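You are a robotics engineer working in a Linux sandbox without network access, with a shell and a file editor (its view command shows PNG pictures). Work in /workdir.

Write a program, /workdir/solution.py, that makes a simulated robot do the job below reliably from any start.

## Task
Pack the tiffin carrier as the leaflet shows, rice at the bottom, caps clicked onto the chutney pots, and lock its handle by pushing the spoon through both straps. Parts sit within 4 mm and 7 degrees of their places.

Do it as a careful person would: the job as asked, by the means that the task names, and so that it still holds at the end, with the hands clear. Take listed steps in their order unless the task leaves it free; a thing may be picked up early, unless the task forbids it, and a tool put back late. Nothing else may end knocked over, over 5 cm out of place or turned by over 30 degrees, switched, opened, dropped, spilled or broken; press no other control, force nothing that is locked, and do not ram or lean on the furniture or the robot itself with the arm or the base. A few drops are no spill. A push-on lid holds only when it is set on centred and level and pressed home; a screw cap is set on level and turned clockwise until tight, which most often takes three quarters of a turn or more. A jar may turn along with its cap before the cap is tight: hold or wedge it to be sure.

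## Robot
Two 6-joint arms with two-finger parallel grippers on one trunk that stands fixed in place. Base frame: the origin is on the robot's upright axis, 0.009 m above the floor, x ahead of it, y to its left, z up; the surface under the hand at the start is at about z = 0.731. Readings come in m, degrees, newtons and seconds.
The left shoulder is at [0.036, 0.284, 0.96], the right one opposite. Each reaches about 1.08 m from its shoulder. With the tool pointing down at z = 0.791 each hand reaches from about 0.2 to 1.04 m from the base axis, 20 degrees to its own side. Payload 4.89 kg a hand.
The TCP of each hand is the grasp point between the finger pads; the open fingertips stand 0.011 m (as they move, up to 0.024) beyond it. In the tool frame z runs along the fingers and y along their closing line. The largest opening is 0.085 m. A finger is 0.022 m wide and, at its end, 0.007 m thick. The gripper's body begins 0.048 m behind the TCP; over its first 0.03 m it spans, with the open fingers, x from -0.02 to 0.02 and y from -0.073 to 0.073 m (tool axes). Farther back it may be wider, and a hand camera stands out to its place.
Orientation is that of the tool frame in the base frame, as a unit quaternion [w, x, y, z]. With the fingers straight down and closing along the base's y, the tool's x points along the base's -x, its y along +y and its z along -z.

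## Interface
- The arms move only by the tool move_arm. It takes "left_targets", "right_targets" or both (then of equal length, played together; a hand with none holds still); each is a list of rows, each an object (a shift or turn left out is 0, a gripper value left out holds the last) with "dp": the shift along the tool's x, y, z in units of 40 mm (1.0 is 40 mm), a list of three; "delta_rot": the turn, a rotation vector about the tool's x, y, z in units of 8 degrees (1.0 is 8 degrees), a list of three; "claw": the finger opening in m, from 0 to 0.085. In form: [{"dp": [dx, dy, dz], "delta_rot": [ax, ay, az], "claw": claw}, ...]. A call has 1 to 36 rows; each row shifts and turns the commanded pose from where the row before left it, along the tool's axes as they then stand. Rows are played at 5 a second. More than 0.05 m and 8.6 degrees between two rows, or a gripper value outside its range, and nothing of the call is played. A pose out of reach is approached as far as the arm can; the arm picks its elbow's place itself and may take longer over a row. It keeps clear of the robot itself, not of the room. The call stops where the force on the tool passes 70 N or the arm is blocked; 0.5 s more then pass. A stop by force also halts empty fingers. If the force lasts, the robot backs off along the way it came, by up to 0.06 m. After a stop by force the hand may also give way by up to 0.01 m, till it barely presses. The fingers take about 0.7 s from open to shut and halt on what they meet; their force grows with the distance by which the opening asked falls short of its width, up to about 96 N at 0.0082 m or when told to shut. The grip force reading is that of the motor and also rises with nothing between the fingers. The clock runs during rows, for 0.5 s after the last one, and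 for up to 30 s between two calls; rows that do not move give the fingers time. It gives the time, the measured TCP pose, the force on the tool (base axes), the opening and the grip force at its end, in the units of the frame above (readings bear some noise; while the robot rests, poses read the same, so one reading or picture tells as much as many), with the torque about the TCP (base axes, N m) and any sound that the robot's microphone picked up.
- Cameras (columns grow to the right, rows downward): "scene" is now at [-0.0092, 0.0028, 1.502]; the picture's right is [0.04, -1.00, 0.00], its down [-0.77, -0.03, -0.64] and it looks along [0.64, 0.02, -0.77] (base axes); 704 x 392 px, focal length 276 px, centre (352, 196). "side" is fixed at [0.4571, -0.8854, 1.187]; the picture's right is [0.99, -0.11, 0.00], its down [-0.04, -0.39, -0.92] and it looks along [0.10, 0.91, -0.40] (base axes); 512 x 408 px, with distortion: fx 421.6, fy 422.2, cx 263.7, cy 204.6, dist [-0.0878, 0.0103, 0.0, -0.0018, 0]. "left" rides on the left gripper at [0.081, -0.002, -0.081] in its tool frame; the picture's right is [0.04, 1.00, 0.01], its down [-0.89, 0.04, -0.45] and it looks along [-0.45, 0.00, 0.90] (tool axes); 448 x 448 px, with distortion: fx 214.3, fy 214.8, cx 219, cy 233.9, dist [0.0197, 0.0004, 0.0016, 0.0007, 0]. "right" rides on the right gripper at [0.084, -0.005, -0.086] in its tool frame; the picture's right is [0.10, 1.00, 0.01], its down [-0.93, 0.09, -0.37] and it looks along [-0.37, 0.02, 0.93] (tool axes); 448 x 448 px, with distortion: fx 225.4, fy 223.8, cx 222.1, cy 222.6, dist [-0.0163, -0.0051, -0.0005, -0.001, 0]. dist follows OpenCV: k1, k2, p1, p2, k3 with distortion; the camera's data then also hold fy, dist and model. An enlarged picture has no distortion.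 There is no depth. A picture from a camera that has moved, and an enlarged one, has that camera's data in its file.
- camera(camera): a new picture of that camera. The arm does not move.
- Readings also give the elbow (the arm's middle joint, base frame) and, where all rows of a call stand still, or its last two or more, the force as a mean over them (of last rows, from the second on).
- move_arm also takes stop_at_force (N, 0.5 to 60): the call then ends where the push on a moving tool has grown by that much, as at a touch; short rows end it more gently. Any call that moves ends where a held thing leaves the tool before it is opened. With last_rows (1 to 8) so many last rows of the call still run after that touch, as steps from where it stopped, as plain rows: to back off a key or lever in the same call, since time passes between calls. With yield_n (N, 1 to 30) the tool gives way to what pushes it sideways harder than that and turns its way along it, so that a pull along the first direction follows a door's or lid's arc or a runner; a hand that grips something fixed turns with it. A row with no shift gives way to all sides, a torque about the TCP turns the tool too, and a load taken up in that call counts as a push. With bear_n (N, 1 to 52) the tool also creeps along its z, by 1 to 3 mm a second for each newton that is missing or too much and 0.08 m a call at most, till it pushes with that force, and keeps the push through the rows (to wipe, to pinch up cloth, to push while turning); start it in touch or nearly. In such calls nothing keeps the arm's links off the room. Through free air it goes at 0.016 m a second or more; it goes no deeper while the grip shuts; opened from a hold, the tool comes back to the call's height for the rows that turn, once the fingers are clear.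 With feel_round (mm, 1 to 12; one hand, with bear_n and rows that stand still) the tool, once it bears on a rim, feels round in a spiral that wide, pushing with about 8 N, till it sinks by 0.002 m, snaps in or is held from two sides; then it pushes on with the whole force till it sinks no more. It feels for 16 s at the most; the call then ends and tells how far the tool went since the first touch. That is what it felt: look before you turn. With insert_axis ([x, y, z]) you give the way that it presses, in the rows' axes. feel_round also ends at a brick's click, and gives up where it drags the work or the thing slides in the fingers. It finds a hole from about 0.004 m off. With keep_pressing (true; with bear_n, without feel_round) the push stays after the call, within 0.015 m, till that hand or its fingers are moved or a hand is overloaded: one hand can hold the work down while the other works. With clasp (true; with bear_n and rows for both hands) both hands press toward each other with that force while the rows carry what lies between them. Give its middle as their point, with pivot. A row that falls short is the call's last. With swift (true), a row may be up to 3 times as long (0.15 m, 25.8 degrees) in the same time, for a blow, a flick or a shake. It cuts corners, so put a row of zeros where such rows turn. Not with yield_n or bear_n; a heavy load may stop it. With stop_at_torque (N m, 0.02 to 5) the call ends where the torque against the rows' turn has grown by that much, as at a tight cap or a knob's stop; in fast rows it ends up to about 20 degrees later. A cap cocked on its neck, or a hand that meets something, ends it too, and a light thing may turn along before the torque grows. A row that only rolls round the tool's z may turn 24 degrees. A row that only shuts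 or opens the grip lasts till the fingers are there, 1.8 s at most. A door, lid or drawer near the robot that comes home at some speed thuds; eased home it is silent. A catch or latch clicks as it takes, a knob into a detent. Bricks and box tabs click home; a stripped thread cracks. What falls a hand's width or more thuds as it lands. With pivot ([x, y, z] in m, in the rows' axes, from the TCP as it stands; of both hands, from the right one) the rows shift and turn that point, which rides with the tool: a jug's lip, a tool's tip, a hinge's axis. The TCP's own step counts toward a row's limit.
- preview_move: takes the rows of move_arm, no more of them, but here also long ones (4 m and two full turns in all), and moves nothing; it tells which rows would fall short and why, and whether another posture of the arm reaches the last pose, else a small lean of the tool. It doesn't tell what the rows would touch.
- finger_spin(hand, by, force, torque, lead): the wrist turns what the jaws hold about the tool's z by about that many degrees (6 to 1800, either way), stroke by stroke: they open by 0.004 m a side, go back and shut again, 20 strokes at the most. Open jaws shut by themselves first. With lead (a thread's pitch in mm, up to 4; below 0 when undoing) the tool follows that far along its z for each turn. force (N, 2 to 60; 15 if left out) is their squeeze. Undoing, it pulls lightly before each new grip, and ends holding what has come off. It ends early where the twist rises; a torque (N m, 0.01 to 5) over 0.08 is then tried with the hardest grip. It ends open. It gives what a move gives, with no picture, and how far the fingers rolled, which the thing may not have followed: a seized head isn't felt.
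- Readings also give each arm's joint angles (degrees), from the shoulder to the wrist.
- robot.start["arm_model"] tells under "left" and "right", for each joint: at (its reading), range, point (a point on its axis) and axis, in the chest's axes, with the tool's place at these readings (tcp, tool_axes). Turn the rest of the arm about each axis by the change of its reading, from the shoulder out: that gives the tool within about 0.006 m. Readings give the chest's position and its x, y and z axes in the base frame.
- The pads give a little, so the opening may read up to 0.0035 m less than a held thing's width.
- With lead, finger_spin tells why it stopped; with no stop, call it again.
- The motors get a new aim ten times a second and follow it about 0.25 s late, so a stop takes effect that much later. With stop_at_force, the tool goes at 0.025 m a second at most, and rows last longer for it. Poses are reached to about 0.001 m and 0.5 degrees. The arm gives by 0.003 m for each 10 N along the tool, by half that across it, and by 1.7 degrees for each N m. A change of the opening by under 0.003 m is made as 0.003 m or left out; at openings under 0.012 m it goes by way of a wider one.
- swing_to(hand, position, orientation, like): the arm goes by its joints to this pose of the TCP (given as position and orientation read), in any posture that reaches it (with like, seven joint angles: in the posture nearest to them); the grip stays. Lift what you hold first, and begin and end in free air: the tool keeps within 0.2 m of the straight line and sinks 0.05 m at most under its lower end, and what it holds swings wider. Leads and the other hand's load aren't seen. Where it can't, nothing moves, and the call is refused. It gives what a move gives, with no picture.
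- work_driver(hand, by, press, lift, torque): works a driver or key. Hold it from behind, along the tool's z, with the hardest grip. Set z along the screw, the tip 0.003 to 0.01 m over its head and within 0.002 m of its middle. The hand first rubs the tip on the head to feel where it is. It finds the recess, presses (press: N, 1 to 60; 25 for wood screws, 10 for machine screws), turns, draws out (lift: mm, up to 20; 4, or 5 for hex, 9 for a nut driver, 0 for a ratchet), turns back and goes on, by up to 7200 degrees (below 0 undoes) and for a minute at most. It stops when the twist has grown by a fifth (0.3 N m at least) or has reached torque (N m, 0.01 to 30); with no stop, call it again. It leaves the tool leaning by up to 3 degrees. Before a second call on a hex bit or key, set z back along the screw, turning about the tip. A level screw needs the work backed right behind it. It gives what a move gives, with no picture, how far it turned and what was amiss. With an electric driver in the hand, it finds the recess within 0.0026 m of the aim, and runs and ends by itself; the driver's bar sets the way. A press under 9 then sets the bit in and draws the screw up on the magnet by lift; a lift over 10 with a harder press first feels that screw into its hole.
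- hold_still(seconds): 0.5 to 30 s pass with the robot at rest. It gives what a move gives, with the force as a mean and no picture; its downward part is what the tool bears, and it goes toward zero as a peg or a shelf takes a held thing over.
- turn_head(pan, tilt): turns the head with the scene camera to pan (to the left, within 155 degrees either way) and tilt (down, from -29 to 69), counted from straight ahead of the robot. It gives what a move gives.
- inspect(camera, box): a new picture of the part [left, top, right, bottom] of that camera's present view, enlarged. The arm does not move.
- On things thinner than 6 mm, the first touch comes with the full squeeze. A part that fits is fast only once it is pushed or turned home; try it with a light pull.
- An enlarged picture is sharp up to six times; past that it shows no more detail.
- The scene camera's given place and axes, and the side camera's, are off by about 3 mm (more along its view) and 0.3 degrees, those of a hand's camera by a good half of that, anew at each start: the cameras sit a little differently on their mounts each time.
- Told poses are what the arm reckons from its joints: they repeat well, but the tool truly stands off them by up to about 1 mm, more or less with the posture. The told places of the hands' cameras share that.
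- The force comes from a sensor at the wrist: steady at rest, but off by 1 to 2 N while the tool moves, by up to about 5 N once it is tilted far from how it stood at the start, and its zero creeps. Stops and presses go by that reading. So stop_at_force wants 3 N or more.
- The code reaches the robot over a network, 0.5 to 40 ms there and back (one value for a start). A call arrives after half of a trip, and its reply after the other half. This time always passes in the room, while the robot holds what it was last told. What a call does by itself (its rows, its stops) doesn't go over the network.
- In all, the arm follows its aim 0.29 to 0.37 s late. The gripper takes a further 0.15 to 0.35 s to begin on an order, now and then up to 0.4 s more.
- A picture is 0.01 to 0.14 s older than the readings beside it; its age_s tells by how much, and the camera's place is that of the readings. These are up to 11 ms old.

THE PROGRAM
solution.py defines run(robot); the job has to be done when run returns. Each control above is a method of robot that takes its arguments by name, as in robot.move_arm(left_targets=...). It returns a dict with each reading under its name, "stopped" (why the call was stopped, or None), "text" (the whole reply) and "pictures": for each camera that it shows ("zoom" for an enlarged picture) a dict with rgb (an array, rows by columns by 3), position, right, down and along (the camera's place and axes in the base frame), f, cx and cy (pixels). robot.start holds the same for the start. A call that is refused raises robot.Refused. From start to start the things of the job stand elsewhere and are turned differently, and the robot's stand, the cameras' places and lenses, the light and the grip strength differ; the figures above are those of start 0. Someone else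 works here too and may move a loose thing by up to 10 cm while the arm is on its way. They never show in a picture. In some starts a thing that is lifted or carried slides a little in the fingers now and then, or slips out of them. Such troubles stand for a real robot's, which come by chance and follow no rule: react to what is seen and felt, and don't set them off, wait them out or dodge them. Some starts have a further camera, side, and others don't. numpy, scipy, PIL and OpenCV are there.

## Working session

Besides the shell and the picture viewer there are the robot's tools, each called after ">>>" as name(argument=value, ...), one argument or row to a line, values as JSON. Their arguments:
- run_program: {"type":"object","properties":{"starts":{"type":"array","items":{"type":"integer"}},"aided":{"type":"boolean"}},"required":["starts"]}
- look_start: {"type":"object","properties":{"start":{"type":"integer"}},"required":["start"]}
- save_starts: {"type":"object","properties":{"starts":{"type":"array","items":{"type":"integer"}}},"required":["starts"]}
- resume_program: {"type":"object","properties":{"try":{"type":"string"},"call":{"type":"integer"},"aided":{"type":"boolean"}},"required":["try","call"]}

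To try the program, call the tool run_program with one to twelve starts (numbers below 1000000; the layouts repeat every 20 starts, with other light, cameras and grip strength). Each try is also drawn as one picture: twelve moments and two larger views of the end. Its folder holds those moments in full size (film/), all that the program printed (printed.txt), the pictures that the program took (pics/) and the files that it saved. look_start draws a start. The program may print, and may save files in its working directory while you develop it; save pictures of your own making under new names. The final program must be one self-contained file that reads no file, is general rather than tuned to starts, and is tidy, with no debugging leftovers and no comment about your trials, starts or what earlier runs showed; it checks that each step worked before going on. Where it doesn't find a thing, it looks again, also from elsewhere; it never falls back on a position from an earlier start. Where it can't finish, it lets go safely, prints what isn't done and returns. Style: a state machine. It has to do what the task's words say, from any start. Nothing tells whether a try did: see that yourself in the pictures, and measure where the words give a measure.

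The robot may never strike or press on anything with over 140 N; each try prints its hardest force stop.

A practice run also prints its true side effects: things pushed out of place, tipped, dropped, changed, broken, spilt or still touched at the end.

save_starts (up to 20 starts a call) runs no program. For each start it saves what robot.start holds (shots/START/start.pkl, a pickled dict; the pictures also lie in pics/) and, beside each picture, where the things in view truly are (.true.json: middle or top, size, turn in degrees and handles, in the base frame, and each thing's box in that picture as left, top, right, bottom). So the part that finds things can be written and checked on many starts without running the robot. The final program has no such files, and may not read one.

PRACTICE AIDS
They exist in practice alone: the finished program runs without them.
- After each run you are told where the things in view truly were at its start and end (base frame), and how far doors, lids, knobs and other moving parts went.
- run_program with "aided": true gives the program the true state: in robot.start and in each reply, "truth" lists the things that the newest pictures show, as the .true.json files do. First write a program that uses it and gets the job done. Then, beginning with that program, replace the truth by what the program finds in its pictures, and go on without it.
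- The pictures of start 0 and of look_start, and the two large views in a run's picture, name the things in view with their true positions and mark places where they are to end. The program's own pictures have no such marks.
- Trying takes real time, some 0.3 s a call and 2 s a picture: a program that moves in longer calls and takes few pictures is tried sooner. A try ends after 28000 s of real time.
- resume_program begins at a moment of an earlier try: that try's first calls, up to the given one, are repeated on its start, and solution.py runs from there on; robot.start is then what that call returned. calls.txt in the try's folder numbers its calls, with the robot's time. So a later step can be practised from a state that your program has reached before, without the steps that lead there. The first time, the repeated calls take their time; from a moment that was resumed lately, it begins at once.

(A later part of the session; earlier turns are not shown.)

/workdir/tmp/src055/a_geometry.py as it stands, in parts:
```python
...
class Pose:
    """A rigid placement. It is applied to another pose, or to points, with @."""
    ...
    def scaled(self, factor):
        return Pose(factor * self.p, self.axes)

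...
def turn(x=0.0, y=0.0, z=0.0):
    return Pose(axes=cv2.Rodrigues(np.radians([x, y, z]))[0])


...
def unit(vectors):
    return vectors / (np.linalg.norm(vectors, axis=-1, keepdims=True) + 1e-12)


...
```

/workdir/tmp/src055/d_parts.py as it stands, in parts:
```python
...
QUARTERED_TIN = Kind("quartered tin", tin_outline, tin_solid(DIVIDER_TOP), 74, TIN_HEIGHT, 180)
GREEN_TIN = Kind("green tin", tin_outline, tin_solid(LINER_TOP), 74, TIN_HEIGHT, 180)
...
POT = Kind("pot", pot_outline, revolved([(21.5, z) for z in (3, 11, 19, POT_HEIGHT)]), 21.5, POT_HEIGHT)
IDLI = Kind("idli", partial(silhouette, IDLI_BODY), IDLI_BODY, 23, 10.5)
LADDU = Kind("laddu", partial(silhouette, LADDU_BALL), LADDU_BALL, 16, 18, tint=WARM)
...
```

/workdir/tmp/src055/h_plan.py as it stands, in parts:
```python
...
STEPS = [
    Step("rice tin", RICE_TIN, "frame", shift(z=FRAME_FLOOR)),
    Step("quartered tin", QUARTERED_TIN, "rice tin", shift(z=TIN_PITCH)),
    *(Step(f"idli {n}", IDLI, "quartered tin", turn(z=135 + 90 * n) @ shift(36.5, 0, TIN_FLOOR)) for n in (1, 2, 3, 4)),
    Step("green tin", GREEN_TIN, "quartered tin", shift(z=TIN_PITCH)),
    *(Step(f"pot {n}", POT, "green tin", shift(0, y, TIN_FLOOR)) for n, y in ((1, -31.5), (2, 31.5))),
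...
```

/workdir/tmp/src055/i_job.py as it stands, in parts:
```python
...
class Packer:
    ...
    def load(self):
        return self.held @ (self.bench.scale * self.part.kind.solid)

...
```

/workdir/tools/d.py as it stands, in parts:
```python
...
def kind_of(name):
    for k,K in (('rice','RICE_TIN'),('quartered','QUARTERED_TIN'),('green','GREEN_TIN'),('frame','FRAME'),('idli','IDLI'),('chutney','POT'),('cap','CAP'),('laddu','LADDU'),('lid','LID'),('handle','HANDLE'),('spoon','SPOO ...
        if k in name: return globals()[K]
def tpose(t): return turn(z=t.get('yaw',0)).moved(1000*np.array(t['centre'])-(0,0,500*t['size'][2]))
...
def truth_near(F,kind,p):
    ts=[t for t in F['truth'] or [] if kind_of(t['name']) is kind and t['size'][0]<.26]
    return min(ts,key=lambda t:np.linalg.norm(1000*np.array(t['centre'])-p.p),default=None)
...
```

```bash
cd /workdir && cat > tmp/n4.py <<'EOF'
import sys; sys.path.insert(0,'/workdir/tools')
from d import *
rows={}
for r in sorted(sum((glob.glob('/workdir/runs/'+a+'*') for a in sys.argv[1:]),[])):
    L=pickle.load(open(r+'/log.pkl','rb')); s=L[1][-1]['scale']
    last=[F for F in L[1] if F['who']=='check'][-1]
    for n,F in enumerate(L[1]):
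      for K,B in ((IDLI,QUARTERED_TIN),(LADDU,GREEN_TIN),(POT,GREEN_TIN)):
        if F['who']!='check' or F['kind']!=K.name: continue
        seat=Pose(*F['guess']); t=truth_near(F,K,seat); b=truth_near(F,B,seat) or next((t for t in F['truth'] if t['size'][0]<.26 and kind_of(t['name']) is B),None)
        t2=truth_near(last,K,seat); b2=next((t for t in last['truth'] if t['size'][0]<.26 and kind_of(t['name']) is B),None)
        if not (t and b and t2 and b2): continue
        def err(t,b):
            seats=[(tpose(b)@turn(z=y)@st.seat.scaled(s)).p for st in STEPS if st.kind is K for y in (0,180)]
            return min(((tpose(t).p-q)[:2] for q in seats),key=np.linalg.norm)
        cam=L[0][F['views'][0][0]][1]['camera']; q=np.round(unit((seat.p-tpose(b).p)[:2])).astype(int)
        for key in ((K.name,cam),(K.name,str(q))):
            rows.setdefault(key,[]).append(np.r_[err(t,b),err(t2,b2),(tpose(t2).p-tpose(t).p)[:2],(tpose(b2).p-tpose(b).p)[:2]])
print('at check | at end | part moved | tin moved')
for k,v in sorted(rows.items()): print(k,len(v),np.mean(v,0).round(1),np.std(v,0).round(1))
EOF
python tmp/n4.py 049 051 052 054 055
```

```text
at check | at end | part moved | tin moved
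('idli', '[ 1 -1]') 49 [-1.   1.4 -1.2  1.3  0.9  0.3  1.   0.4] [1.1 1.  1.  1.  0.8 1.  0.9 1. ]
('idli', '[-1  1]') 44 [-0.4  0.5 -0.2  0.5  0.6  0.4  0.5  0.5] [1.2 1.1 1.3 1.1 0.7 0.9 0.7 0.9]
('idli', '[-1 -1]') 48 [-0.6  0.2 -0.5  0.1  0.6  0.4  0.5  0.5] [1.5 1.2 1.4 1.3 0.9 1.  0.6 0.9]
('idli', '[1 1]') 46 [0.  0.8 0.2 0.6 0.6 0.3 0.5 0.5] [1.1 1.3 1.1 1.2 0.7 1.  0.7 0.9]
('idli', 'left') 152 [-0.5  0.7 -0.5  0.6  0.7  0.4  0.6  0.4] [1.3 1.2 1.3 1.2 0.8 1.  0.8 1. ]
('idli', 'right') 35 [-0.5  0.8 -0.3  0.6  0.8  0.4  0.7  0.5] [1.3 1.2 1.5 1.2 0.7 0.7 0.7 0.7]
('laddu', '[ 0 -1]') 44 [ 0.2 -0.7  0.1 -0.6  0.  -0.   0.1 -0. ] [0.9 1.1 0.9 1.1 0.6 0.8 0.5 0.7]
('laddu', '[0 1]') 44 [ 0.2  0.5  0.2  0.6  0.1  0.   0.1 -0. ] [0.9 0.9 0.9 1.  0.5 0.9 0.5 0.7]
('laddu', 'left') 44 [ 0.3 -0.2  0.2 -0.2  0.1 -0.   0.1 -0. ] [1.  1.  0.9 1.1 0.6 0.8 0.5 0.6]
('laddu', 'right') 44 [ 0.2 -0.   0.1  0.1  0.   0.   0.1 -0.1] [0.8 1.3 0.9 1.4 0.5 1.  0.5 0.8]
('pot', '[-1  0]') 44 [ 0.4 -0.1 -0.1 -0.3 -0.3 -0.1  0.2 -0. ] [0.7 0.6 1.  0.9 1.3 1.3 0.9 0.9]
('pot', '[1 0]') 44 [ 0.5 -0.1  0.3 -0.3  0.1 -0.2  0.3 -0. ] [0.7 0.7 0.8 0.9 1.3 1.2 0.9 0.9]
('pot', 'left') 26 [ 0.3 -0.2 -0.2 -0.2 -0.6 -0.2 -0.1 -0.2] [0.7 0.8 1.  0.9 1.3 1.1 0.7 0.8]
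('pot', 'right') 62 [ 0.5 -0.1  0.2 -0.3  0.1 -0.2  0.4  0. ] [0.7 0.6 0.8 0.9 1.3 1.3 1.  0.9]
```

```bash
cd /workdir && cat tools/build.sh && bash tools/build.sh && wc -l solution.py && diff -r src tmp/src055 && echo same; ls; ls runs 2>/dev/null | tail -5
```

```text
#!/bin/bash
# tools/build.sh [dev]
cd /workdir; python tools/lint.py || exit 1; cat src/*.py > solution.py
[ "$1" = dev ] && cat dev/log.py >> solution.py
python -c "import ast;ast.parse(open('/workdir/solution.py').read())" && python -c "import solution" && wc -l solution.py
2146 solution.py
2146 solution.py
same
dev
exp
pics
runs
shots
solution.py
src
start0
tmp
tools
055_start205
055_start206
055_start207
055_start208
055_start209
```

```bash
cd /workdir && sed -n 1,560p solution.py
```

```text
"""Packs the tiffin carrier as its leaflet shows and locks the handle with the spoon.

Lengths are in millimetres and angles in degrees, in the robot's base frame. A part's own frame has its origin in
the middle of its foot, z up, and x along its straps, lugs or length. Sizes are nominal: the cameras measure the
one factor by which the set at hand differs from them.
"""
from copy import copy
from dataclasses import dataclass, field, replace
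from enum import Enum, auto
from functools import lru_cache, partial
from itertools import cycle, product
from operator import attrgetter

import cv2
import numpy as np
from scipy.spatial.transform import Rotation


class Trouble(Exception):
    """A step did not go as it should."""


# ---------------------------------------------------------------------------------------------------- geometry

UP = np.array([0.0, 0.0, 1.0])


class Pose:
    """A rigid placement. It is applied to another pose, or to points, with @."""

    def __init__(self, p=(0, 0, 0), axes=np.eye(3)):
        self.p = np.array(p, float)
        self.axes = np.array(axes, float)

    def __matmul__(self, other):
        if isinstance(other, Pose):
            return Pose(self.p + self.axes @ other.p, self.axes @ other.axes)
        return np.asarray(other) @ self.axes.T + self.p

    def inverse(self):
        return Pose(-self.p @ self.axes, self.axes.T)

    def moved(self, step):
        return Pose(self.p + step, self.axes)

    def raised(self, height):
        return self.moved(UP * height)

    def scaled(self, factor):
        return Pose(factor * self.p, self.axes)

    def levelled(self):
        return Pose(self.p, turn(z=self.yaw).axes)

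    @property
    def yaw(self):
        """The turn about the upright that remains once the tilt is taken out."""
        a = self.axes
        return np.degrees(np.arctan2(a[1, 0] - a[0, 1], a[0, 0] + a[1, 1]))

    @property
    def tilt(self):
        return np.degrees(np.arccos(np.clip(self.axes[2, 2], -1, 1)))

    @property
    def rotation(self):
        return Rotation.from_matrix(self.axes).as_rotvec(degrees=True)


def shift(x=0.0, y=0.0, z=0.0):
    return Pose((x, y, z))


def turn(x=0.0, y=0.0, z=0.0):
    return Pose(axes=cv2.Rodrigues(np.radians([x, y, z]))[0])


def down(yaw=0.0, pitch=0.0):
    """The tool pointing down, turned about the upright and then leant about its closing line."""
    return turn(z=yaw) @ turn(y=180 + pitch)


def unit(vectors):
    return vectors / (np.linalg.norm(vectors, axis=-1, keepdims=True) + 1e-12)


def wrap(angle, period=360):
    return (angle + period / 2) % period - period / 2


def apart(a, b):
    """The distance of two points as seen from above."""
    return np.linalg.norm((np.asarray(a) - b)[..., :2], axis=-1)


def span(low, high, spacing=6.0):
    return np.linspace(low, high, int((high - low) / spacing) + 2)


def circle(radius, z, count):
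    angles = np.linspace(0, 2 * np.pi, count, endpoint=False)
    return np.c_[radius * np.cos(angles), radius * np.sin(angles), np.full(count, z)]


def lattice(xs, ys, zs):
    return np.stack(np.meshgrid(xs, ys, zs, indexing="ij"), -1).reshape(-1, 3).astype(float)


# ----------------------------------------------------------------------------------------------------- gripper

WIDE_OPEN = 85.0
PADS = shift(z=18)      # about where the pads touch what they hold


def finger_reach(opening):
    """How far the fingertips stand beyond the TCP: they swing on links."""
    return np.sqrt(57.5 ** 2 - (opening / 2 - 5.7) ** 2) - 33


@lru_cache(8)
def gripper_boxes(opening):
    """The hand as boxes in the tool frame, indexed by box, axis and (low, high)."""
    y, z = opening / 2, finger_reach(opening)
    finger = [(-11, 11, y, y + 7.5, z - 38, z),
              (-7.5, 7.5, y + 7.5, y + 12, z - 38, z - 6),
              (-7.5, 7.5, y + 7.5, y + 14, z - 38, z - 9),
              (-13, 13, y + 1, y + 16, z - 60, z - 38),
              (-7.5, 7.5, y + 14, y + 33, z - 60, z - 42),
              (-18, 18, min(y + 2, 10), y + 12, -88, z - 60),
              (-6, 6, y + 12, y / 2 + 54, -58, z - 60),
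              (-6, 6, 20, 71, -86, -55)]
    mirrored = [(x0, x1, -y1, -y0, z0, z1) for x0, x1, y0, y1, z0, z1 in finger]
    body = [(-13, 13, -43, 43, -110, -50), (-55, -30, -17, 17, -123, -81),
            (-38, 38, -22, 22, -240, -99), (-22, 22, -38, 38, -240, -99), (-31, 31, -31, 31, -240, -99)]
    camera = [(62, 104, -19, 19, -120, -79), (35, 75, -8, 8, -128, -101)]
    return np.array(finger + mirrored + body + camera, np.float32).reshape(-1, 3, 2)


def gripper_points(opening):
    return np.vstack([lattice(*(span(low, high, 12) for low, high in box)) for box in gripper_boxes(opening)])


def lowest_point(tool, opening):
    return tool.p[2] + (gripper_boxes(opening) * tool.axes[2][:, None]).min(axis=2).sum(axis=1).min()


def clearances(obstacles, tool, opening):
    """The hand's distance from each set of points, as far as 20, leaving out what lies well below it."""
    boxes, floor = gripper_boxes(opening), lowest_point(tool, opening) - 1.5
    distances = np.full(len(obstacles), 20.0)
    for index, points in enumerate(obstacles):
        local = tool.inverse() @ points[points[:, 2] > floor]
        local = local[np.all(np.abs(local - (25, 0, -105)) < (100, 95, 155), axis=1), None].astype(np.float32)
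        gaps = np.maximum(np.maximum(boxes[:, :, 0] - local, local - boxes[:, :, 1]), 0)
        distances[index] = np.sqrt(np.einsum("ijk,ijk->ij", gaps, gaps).min(initial=400))
    return distances


# ---------------------------------------------------------------------------------------------------- pictures

def camera_pose(picture):
    axes = np.array([picture["right"], picture["down"], picture["along"]]).T
    return Pose(1000 * np.array(picture["position"]), Rotation.from_matrix(axes).as_matrix())


class View:
    """An undistorted picture, where it was taken from, and the hand that may hide some of it."""

    def __init__(self, picture, correction, tool=None, opening=None):
        self.rgb = picture["rgb"]
        self.tones = cv2.GaussianBlur(16 * np.sqrt(self.rgb.astype(np.float32) + 8), (0, 0), 0.8)
        self.pose = camera_pose(picture) @ correction
        self.focal = picture["f"]
        self.middle = np.array([picture["cx"], picture["cy"]]) - 0.5
        self.hidden = np.zeros(self.rgb.shape[:2], np.uint8)
        for box in gripper_boxes(opening)[:17] if tool else ():
            corners = self.pixels(tool @ lattice(*(box + (-1, 1))))
            cv2.fillConvexPoly(self.hidden, cv2.convexHull(np.clip(corners, -3e4, 3e4).astype(np.int32)), 1)

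    def pixels(self, points):
        local = self.pose.inverse() @ points
        return self.focal * local[..., :2] / np.maximum(local[..., 2:], 1) + self.middle

    def sample(self, image, points):
        """The image's values at a two-dimensional array of points."""
        where = self.pixels(points).astype(np.float32)
        return cv2.remap(image, where, None, cv2.INTER_LINEAR, borderMode=cv2.BORDER_REPLICATE)

    def pixel_size(self, point):
        return max((self.pose.inverse() @ point)[2], 30) / self.focal

    def shows(self, points):
        """Which points lie in the picture and not behind the fingers."""
        where = self.pixels(points)
        inside = np.all((where > 3) & (where < np.array(self.rgb.shape[1::-1]) - 4), axis=-1)
        where = (where * inside[..., None]).astype(int)
        return inside & (self.hidden[where[..., 1], where[..., 0]] == 0)


class Camera:
    """Takes enlarged pictures of a place. It rides on a hand or stands still."""

    def __init__(self, robot, name, carrier=Pose()):
        self.robot, self.name = robot, name
        self.lens = robot.camera(camera=name)["pictures"][name]
        self.mount = carrier.inverse() @ camera_pose(self.lens)
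        self.correction = Pose()

    def view(self, point, radius, tool=None, opening=None):
        x, y, depth = ((tool or Pose()) @ self.mount @ self.correction).inverse() @ point
        size = np.array(self.lens["rgb"].shape[1::-1])
        half = size * np.clip(self.lens["f"] * radius / depth / size.min(), 1 / 12, 1 / 2)
        middle = self.lens["f"] * np.array([x, y]) / depth + (self.lens["cx"], self.lens["cy"])
        middle = np.clip(middle, half, size - half)
        box = [int(round(edge)) for edge in np.r_[middle - half, middle + half]]
        return View(self.robot.inspect(camera=self.name, box=box)["pictures"]["zoom"], self.correction, tool, opening)


# ------------------------------------------------------------------------------------------------------- parts

TIN_RADIUS, TIN_HEIGHT, TIN_WALL, TIN_FLOOR, TIN_PITCH = 63.6, 47.0, 1.25, 4.5, 43.0
FRAME_FLOOR, STRAP_AT, STRAP_TOP, SLOT_SILL, HANDLE_SEAT = 3.3, 67.6, 172.6, 155.3, 150.0
BOARD_HEIGHT, DIVIDER_TOP, LINER_TOP, POT_HEIGHT, LID_HEIGHT, BOWL_AT = 11.3, 14.0, 12.5, 27.0, 18.0, 78.0


@dataclass
class Outline:
    """Edge points with their tangents.

    Seen from the eye, the part's own colour lies left of an outer edge (sense 1), right of an inner edge (-1), and
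    on either side of an edge of sense 0.
    """
    points: np.ndarray
    tangents: np.ndarray
    sense: np.ndarray

    def __add__(self, other):
        return Outline(np.r_[self.points, other.points], np.r_[self.tangents, other.tangents],
                       np.r_[self.sense, other.sense])

    def __getitem__(self, which):
        return Outline(self.points[which], self.tangents[which], self.sense[which])

    def placed(self, pose, scale=1.0):
        return Outline(pose @ (scale * self.points), self.tangents @ pose.axes.T, self.sense)

    def both_ends(self):
        return self + self.placed(turn(z=180))

    def inner(self):
        return Outline(self.points, self.tangents, -self.sense)

    def either_side(self):
        return Outline(self.points, self.tangents, 0 * self.sense)


def trace(corners, spacing=2.0, closed=False):
    corners = np.array(corners, float)
    if closed:
        corners = np.r_[corners, corners[:1]]
    sides = np.diff(corners, axis=0)
    marks = np.r_[0, np.cumsum(np.linalg.norm(sides, axis=1))]
    count = int(marks[-1] / spacing) + 1
    along = (np.arange(count) + 0.5) * marks[-1] / count
    side = np.searchsorted(marks, along) - 1
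    tangents = unit(sides[side])
    return Outline(corners[side] + tangents * (along - marks[side])[:, None], tangents, np.ones(count))


def flat(corners, z, spacing=2.0, closed=False):
    return trace([(x, y, z) for x, y in corners], spacing, closed)


def ring(radius, z, spacing=2.0):
    return trace(circle(radius, z, 180), spacing, closed=True)


def silhouette(points, eye, spacing=1.5):
    """The outline of the convex solid that the points span."""
    toward = unit(eye - points.mean(axis=0))
    right = unit(np.cross((0, 1, 0), toward))
    seen = (points - eye) @ np.c_[right, np.cross(toward, right)] / ((eye - points) @ toward)[:, None]
    return trace(points[cv2.convexHull(np.float32(1000 * seen), returnPoints=False)[:, 0]], spacing, closed=True)


def sighted(points, eye, z):
    """Where the lines of sight to some points pass a height."""
    rays = eye - points
    return points[:, :2] + rays[:, :2] * (z - points[:, 2:]) / rays[:, 2:]


def revolved(profile):
    return np.vstack([circle(radius, z, 60) for radius, z in profile])


def rim(radius, wall, z, spacing):
    return ring(radius, z, spacing) + ring(radius - wall, z, spacing).inner()


TIN_RIM = rim(TIN_RADIUS, TIN_WALL, TIN_HEIGHT, 3.5)
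LUG_TOP = flat([(65.5, -1.45), (74.3, -1.45), (74.3, 1.45), (65.5, 1.45)], 0, 1.2)
LUG_BODY = lattice((62, 74.3), (-1.45, 1.45), (-9.8, 0))
LUG_PLACES = [turn(z=yaw) @ shift(0, y, TIN_HEIGHT - 9.8) for yaw, y in product((0, 180), (-10.8, 10.8))]


def tin_outline(eye):
    outline = TIN_RIM
    for place in LUG_PLACES:
        sides = silhouette(LUG_BODY, place.inverse() @ eye).either_side()
        lug = (LUG_TOP + sides[(sides.points[:, 2] < -0.5) & (sides.points[:, 0] > 65)]).placed(place)
        outline += lug[apart(sighted(lug.points, eye, TIN_HEIGHT), 0) > TIN_RADIUS + 1]
    return outline


def strap_outline(eye, lowest, spacing):
    faces = STRAP_AT + np.array([-1.4, 1.4])
    corners = np.r_[lattice(faces, (-8.25, 8.25), (lowest, STRAP_TOP - 7.8)), lattice(faces, (-3.5, 3.5), STRAP_TOP)]
    strap = silhouette(corners, eye, spacing).either_side()
    return strap[strap.points[:, 2] > lowest + 1]


def straps_outline(eye, lowest=SLOT_SILL - 6, spacing=0.8):
    half_turn = turn(z=180)
    return strap_outline(eye, lowest, spacing) + strap_outline(half_turn @ eye, lowest, spacing).placed(half_turn)


def frame_outline(eye):
    floor = ring(61.6, FRAME_FLOOR, 3)
    chock = flat([(64, -9.5), (72, -9.5), (72, 9.5), (64, 9.5)], 5.7)
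    chocks = (chock.placed(turn(z=45)) + chock.placed(turn(z=-45))).both_ends()
    return floor[np.abs(floor.points[:, 1]) > 10] + chocks + straps_outline(eye, FRAME_FLOOR, 4)


def leaflet_outline(eye):
    return trace([(40, 209, 50), (0, 209, -8), (0, -209, -8), (40, -209, 50)], 4)


IDLI_BODY = revolved([(14, 0), (19.6, 2.8), (22.1, 6), (22.95, 11.7), (22.4, 13.8), (20.4, 16.1), (16.3, 18.7),
                      (9, 21)])
CAP_BODY = revolved([(24.4, 0), (24.4, 9.8), (23.4, 11)])
LADDU_BALL = revolved([(14.4, 11.8), (15.2, 15), (14.8, 18.5), (11.55, 26.5), (7.4, 30.5), (3, 31.8)])


def pot_outline(eye):
    return rim(21.6, 1.0, POT_HEIGHT, 1.5)


def lid_outline(eye):
    return ring(64, 5.5, 3) + ring(23, LID_HEIGHT).either_side()


def handle_outline(eye):
    """The plate and its slots, as far as the grip above them doesn't hide them."""
    end = flat([(20, -12.25), (73.6, -12.25), (73.6, 12.25), (20, 12.25)], 4.0)
    slot = flat([(65.35, -9), (69.85, -9), (69.85, 9), (65.35, 9)], 4.0, 1.2, closed=True).inner()
    plate = (end + slot).both_ends()
    return plate[np.any(np.abs(sighted(plate.points, eye, 48)) > (33, 9.5), axis=1)]


GRIP_BAR = np.vstack([lattice((-x, x), (-y, y), (48.4 - z, 48.4 + z))
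                      for x, y, z in ((31, 5, 4), (29, 7.8, 4), (29, 5, 6.8))])


def held_handle_outline(eye):
    return handle_outline(eye).either_side() + silhouette(GRIP_BAR, eye, 1.2).either_side()


def lower_edge(eye, ends, half_width, z):
    """The lower edge of a bar's side, if the eye is far enough to that side to make it out."""
    edge = flat([(x, np.copysign(half_width, eye[1])) for x in ends], z, 3).either_side()
    return edge if abs(eye[1]) > 0.6 * eye[2] else edge[:0]


def seated_handle_outline(eye):
    tips = straps_outline(eye + HANDLE_SEAT * UP, HANDLE_SEAT + 4).placed(shift(z=-HANDLE_SEAT))
    return handle_outline(eye).either_side() + tips + lower_edge(eye, (-73.6, 73.6), 12.25, 0)


def toppled_handle_outline(eye):
    """The plate's edge and the wires that are uppermost when the handle lies on its side."""
    outline = flat([(-74, -2.4), (74, -2.4), (74, 2.4), (-74, 2.4)], 24.5, 3, closed=True)
    for side in (1, -1):
        wire = np.array([(46.2 * side, 4, 21), (43.5 * side, 26.5, 21), (35.5 * side, 40.5, 20)])
        outline += trace(wire + (1.6, 0, 0), 1.2) + trace(wire[::-1] - (1.6, 0, 0), 1.2)
    return outline


def bowl_outline(inset):
    return trace(circle(1, 5.1, 60) * (20.7 - inset, 14.4 - inset, 1) + (BOWL_AT, 0, 0), 1.2, closed=True)


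def spoon_outline(eye):
    stem = flat([(55, 4.25), (-92, 4.25)], 5.3, 3) + flat([(-92, -4.25), (55, -4.25)], 5.3, 3)
    tip = trace([(-92, 4.25, 5.3), (-99, 2, 4.6), (-99, -2, 4.6), (-92, -4.25, 5.3)], 0.4)
    bowl = bowl_outline(0)
    return stem + tip + bowl[bowl.points[:, 0] > 58] + lower_edge(eye, (-90, 55), 4.25, 3)


def disc(radius, z):
    points = lattice(span(-radius, radius), span(-radius, radius), z)
    return np.r_[points[apart(points, 0) < radius], ring(radius, z, 4).points]


def tin_solid(filling):
    rings = [(TIN_RADIUS - TIN_WALL / 2, z) for z in span(5, TIN_HEIGHT, 10)]
    return np.vstack([disc(60, filling)] + [ring(radius, z, 4).points for radius, z in rings] +
                     [lattice((-74, -69, 69, 74), (-12, 12), (28, 37))])


FRAME_SOLID = np.r_[disc(72, 5.7), lattice((-69, -66.2, 66.2, 69), span(-8.25, 8.25), span(0, STRAP_TOP))]
LEAFLET_SOLID = turn(y=-56).moved((-10, 0, -10)) @ lattice(span(0, 320, 10), span(-218, 218, 10), 0)
HANDLE_SOLID = np.vstack([lattice(span(-x, x), (-y, y), z)
                          for x, y, z in ((73.6, 12.3, 5), (46, 12, 18), (39, 10, 32), (31, 8, 44), (31, 8, 55))])
SPOON_SOLID = spoon_outline(UP).points
RESTS_SOLID = lattice((-79, -73, 31, 37), span(-15, 15), 2)
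BOARD_SOLID = lattice(span(-375, 375), span(-95, 224), 0)

PALE, WARM, BLUE = np.array([0.25, 0.3, 0.45]), np.array([0.6, 0.1, -0.7]), np.array([-0.6, 0.0, 0.6])


@dataclass(eq=False)
class Kind:
    """What the parts of one sort have in common."""
    name: str
    outline: callable           # its edges as seen from a point
    solid: np.ndarray           # points on its surface, for keeping clear of it
    radius: float
    level: float                # the height of its outline
    period: int = 0             # the turn after which it looks the same, 0 if it is round
    yaws: range = range(1)      # the turns to try when spotting it
    tint: np.ndarray = field(default_factory=lambda: PALE)
    lie: Pose = None            # of a fallen part: its own frame in that of the outline

    def seen(self, pose, scale, eye):
        return self.outline(pose.inverse() @ eye / scale).placed(pose, scale)

    def fallen(self, lie, **changes):
        return replace(self, solid=lie @ self.solid, lie=lie, **changes)

    @property
    def proper(self):
        """The kind as it is meant to stand."""
        return {kind.name: kind for kind in (CAP, LID, HANDLE, SPOON)}.get(self.name, self)

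    @property
    def small(self):
        return self.radius < 30

    @property
    def plain(self):
        """The kind without the details that are too small to spot it by."""
        return ANY_TIN if self in TINS else self

    @property
    def light_or_dark(self):
        return replace(self, outline=lambda eye: self.outline(eye).either_side())

    @property
    def on_any_ground(self):
        """The kind as it is sought in front of steel or paper, where a pale part may be the darker one."""
        return self.light_or_dark if self.proper in (IDLI, LID, HANDLE, SPOON) else self


LEAFLET = Kind("leaflet", leaflet_outline, LEAFLET_SOLID, 209, 0, 360, range(-24, 25, 2))
FRAME = Kind("frame", frame_outline, FRAME_SOLID, 72, FRAME_FLOOR, 180, range(60, 121, 3))
STRAPS = Kind("straps", straps_outline, FRAME_SOLID, 72, SLOT_SILL, 180)
ANY_TIN = Kind("tin", lambda eye: TIN_RIM, TIN_RIM.points, 74, TIN_HEIGHT)
RICE_TIN = Kind("rice tin", tin_outline, tin_solid(32.6), 74, TIN_HEIGHT, 180)
QUARTERED_TIN = Kind("quartered tin", tin_outline, tin_solid(DIVIDER_TOP), 74, TIN_HEIGHT, 180)
GREEN_TIN = Kind("green tin", tin_outline, tin_solid(LINER_TOP), 74, TIN_HEIGHT, 180)
LID = Kind("lid", lid_outline, np.r_[disc(64, 6.5), disc(40, 9.5), disc(23, LID_HEIGHT)], 64, 5.5)
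HANDLE = Kind("handle", handle_outline, HANDLE_SOLID, 75, 4, 180, range(0, 180, 4))
SEATED_HANDLE = Kind("seated handle", seated_handle_outline, HANDLE_SOLID, 75, 4, 180, range(0, 180, 4))
HELD_HANDLE = replace(HANDLE, outline=held_handle_outline)
SPOON = Kind("spoon", spoon_outline, np.r_[SPOON_SOLID, RESTS_SOLID], 99, 5, 360, range(0, 360, 3))
CAP = Kind("cap", partial(silhouette, CAP_BODY), CAP_BODY, 24.5, 5.5, tint=BLUE)
POT = Kind("pot", pot_outline, revolved([(21.5, z) for z in (3, 11, 19, POT_HEIGHT)]), 21.5, POT_HEIGHT)
IDLI = Kind("idli", partial(silhouette, IDLI_BODY), IDLI_BODY, 23, 10.5)
LADDU = Kind("laddu", partial(silhouette, LADDU_BALL), LADDU_BALL, 16, 18, tint=WARM)
TINS = RICE_TIN, QUARTERED_TIN, GREEN_TIN
TIERS = *TINS, LID

UPTURNED_CAP = CAP.fallen(turn(x=180).raised(11))
UPTURNED_HANDLE = HANDLE.fallen(turn(x=180).raised(4))
TOPPLED_HANDLE = HANDLE.fallen(turn(x=-92).moved((0, -1.6, 12.4)), outline=toppled_handle_outline, level=22,
                               period=360, yaws=range(0, 360, 3))
FLAT_SPOON = replace(SPOON, solid=SPOON_SOLID).fallen(Pose())
UPTURNED_SPOON = FLAT_SPOON.fallen(turn(x=180).raised(9))
CAP_HOLLOW = replace(CAP, outline=lambda eye: ring(22.5, 11).inner(), tint=PALE)
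SPOON_HOLLOW = replace(SPOON, outline=lambda eye: bowl_outline(1.6).inner())


# --------------------------------------------------------------------------------------- finding and measuring

@dataclass
class Fit:
    """A part's pose and size, and the share of its visible outline that lies on edges in the pictures."""
    pose: Pose
    scale: float
    quality: float
    correction: Pose


# How far from the outline edges are sought, in each round of a fit.
CLOSE_REACHES, REACHES, WIDE_REACHES = (1.2, 1, 0.6), (3, 2, 1, 0.6), (4, 3, 2, 1, 1, 0.6)


def best_of(fits):
    return max(fits, key=attrgetter("quality"), default=None)


def nearest_edges(view, outline, tint, reach):
    """For each outline point: the direction across the edge, the way to the best edge, and that edge's strength."""
    across = unit(np.cross(outline.tangents, view.pose.p - outline.points))
    step = view.pixel_size(outline.points.mean(axis=0))
    count = max(2, int(reach / step) + 1)
    offsets = np.arange(-count - 2, count + 3)
    line = outline.points[:, None] + across[:, None] * (offsets * step)[:, None]
    profile = sum(view.sample(view.tones, line + outline.tangents[:, None] * step * k) for k in (-1.5, 0, 1.5)) / 3
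    fall = (profile[:, :-2] - profile[:, 2:]) / 2
    sense = outline.sense[:, None]
    strength = np.where(sense, sense * (fall @ tint), np.sqrt((fall ** 2).mean(axis=2)))
    before, here, after = strength[:, :-2], strength[:, 1:-1], strength[:, 2:]
    merit = np.where((here >= before) & (here > after), here, 0) * np.exp(-0.5 * (offsets[2:-2] / count) ** 2)
    best = np.arange(len(merit)), merit.argmax(axis=1)
    fraction = 0.5 * (after - before)[best] / np.maximum((2 * here - before - after)[best], 1e-6)
    return across, (offsets[2:-2][best[1]] + np.clip(fraction, -0.5, 0.5)) * step, here[best] * (merit[best] > 0)


def fit(kind, views, guess, scale, slack, reaches=REACHES, pivot=None):
    """Lays a part's outline onto the edges in the views.

    The slack says how far each unknown may be off: shift and turn in the pivot's axes, then, where given, the
    scale, and shift and turn of the camera on its mount.
    """
    pivot, views = pivot or guess, [copy(view) for view in views]
    slack = np.r_[slack, np.zeros(13 - len(slack))]
    found, gone = Fit(guess, scale, 0.0, Pose()), np.zeros(13)
    for reach in reaches:
        middle = (found.pose @ guess.inverse() @ pivot).p
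        slopes, errors, strengths = [], [], []
        for view in views:
            whole = kind.seen(found.pose, found.scale, view.pose.p)
            outline = whole[view.shows(whole.points)]
            if len(outline.points) < 8:
                continue
            across, error, strength = nearest_edges(view, outline, kind.tint, reach)
            levers, rays = outline.points - middle, outline.points - view.pose.p
            slopes.append(np.c_[across @ pivot.axes, np.radians(np.cross(levers, across)) @ pivot.axes,
                                np.sum((outline.points - found.pose.p) * across, axis=1),
                                -across @ view.pose.axes, -np.radians(np.cross(rays, across)) @ view.pose.axes])
            errors.append(error)
            strengths.append(strength)
        if not slopes:
            return Fit(guess, scale, 0.0, Pose())
        slopes, errors = np.vstack(slopes) * slack, np.concatenate(errors)
        trust = np.clip(np.concatenate(strengths) / 4 - 0.25, 0, 1)
        change = np.zeros(13)
        for spread in np.geomspace(reach, max(reach / 4, 0.2), 8):
            weighted = slopes.T * 2 * trust / (1 + ((errors - slopes @ change) / spread) ** 2) ** 2
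```

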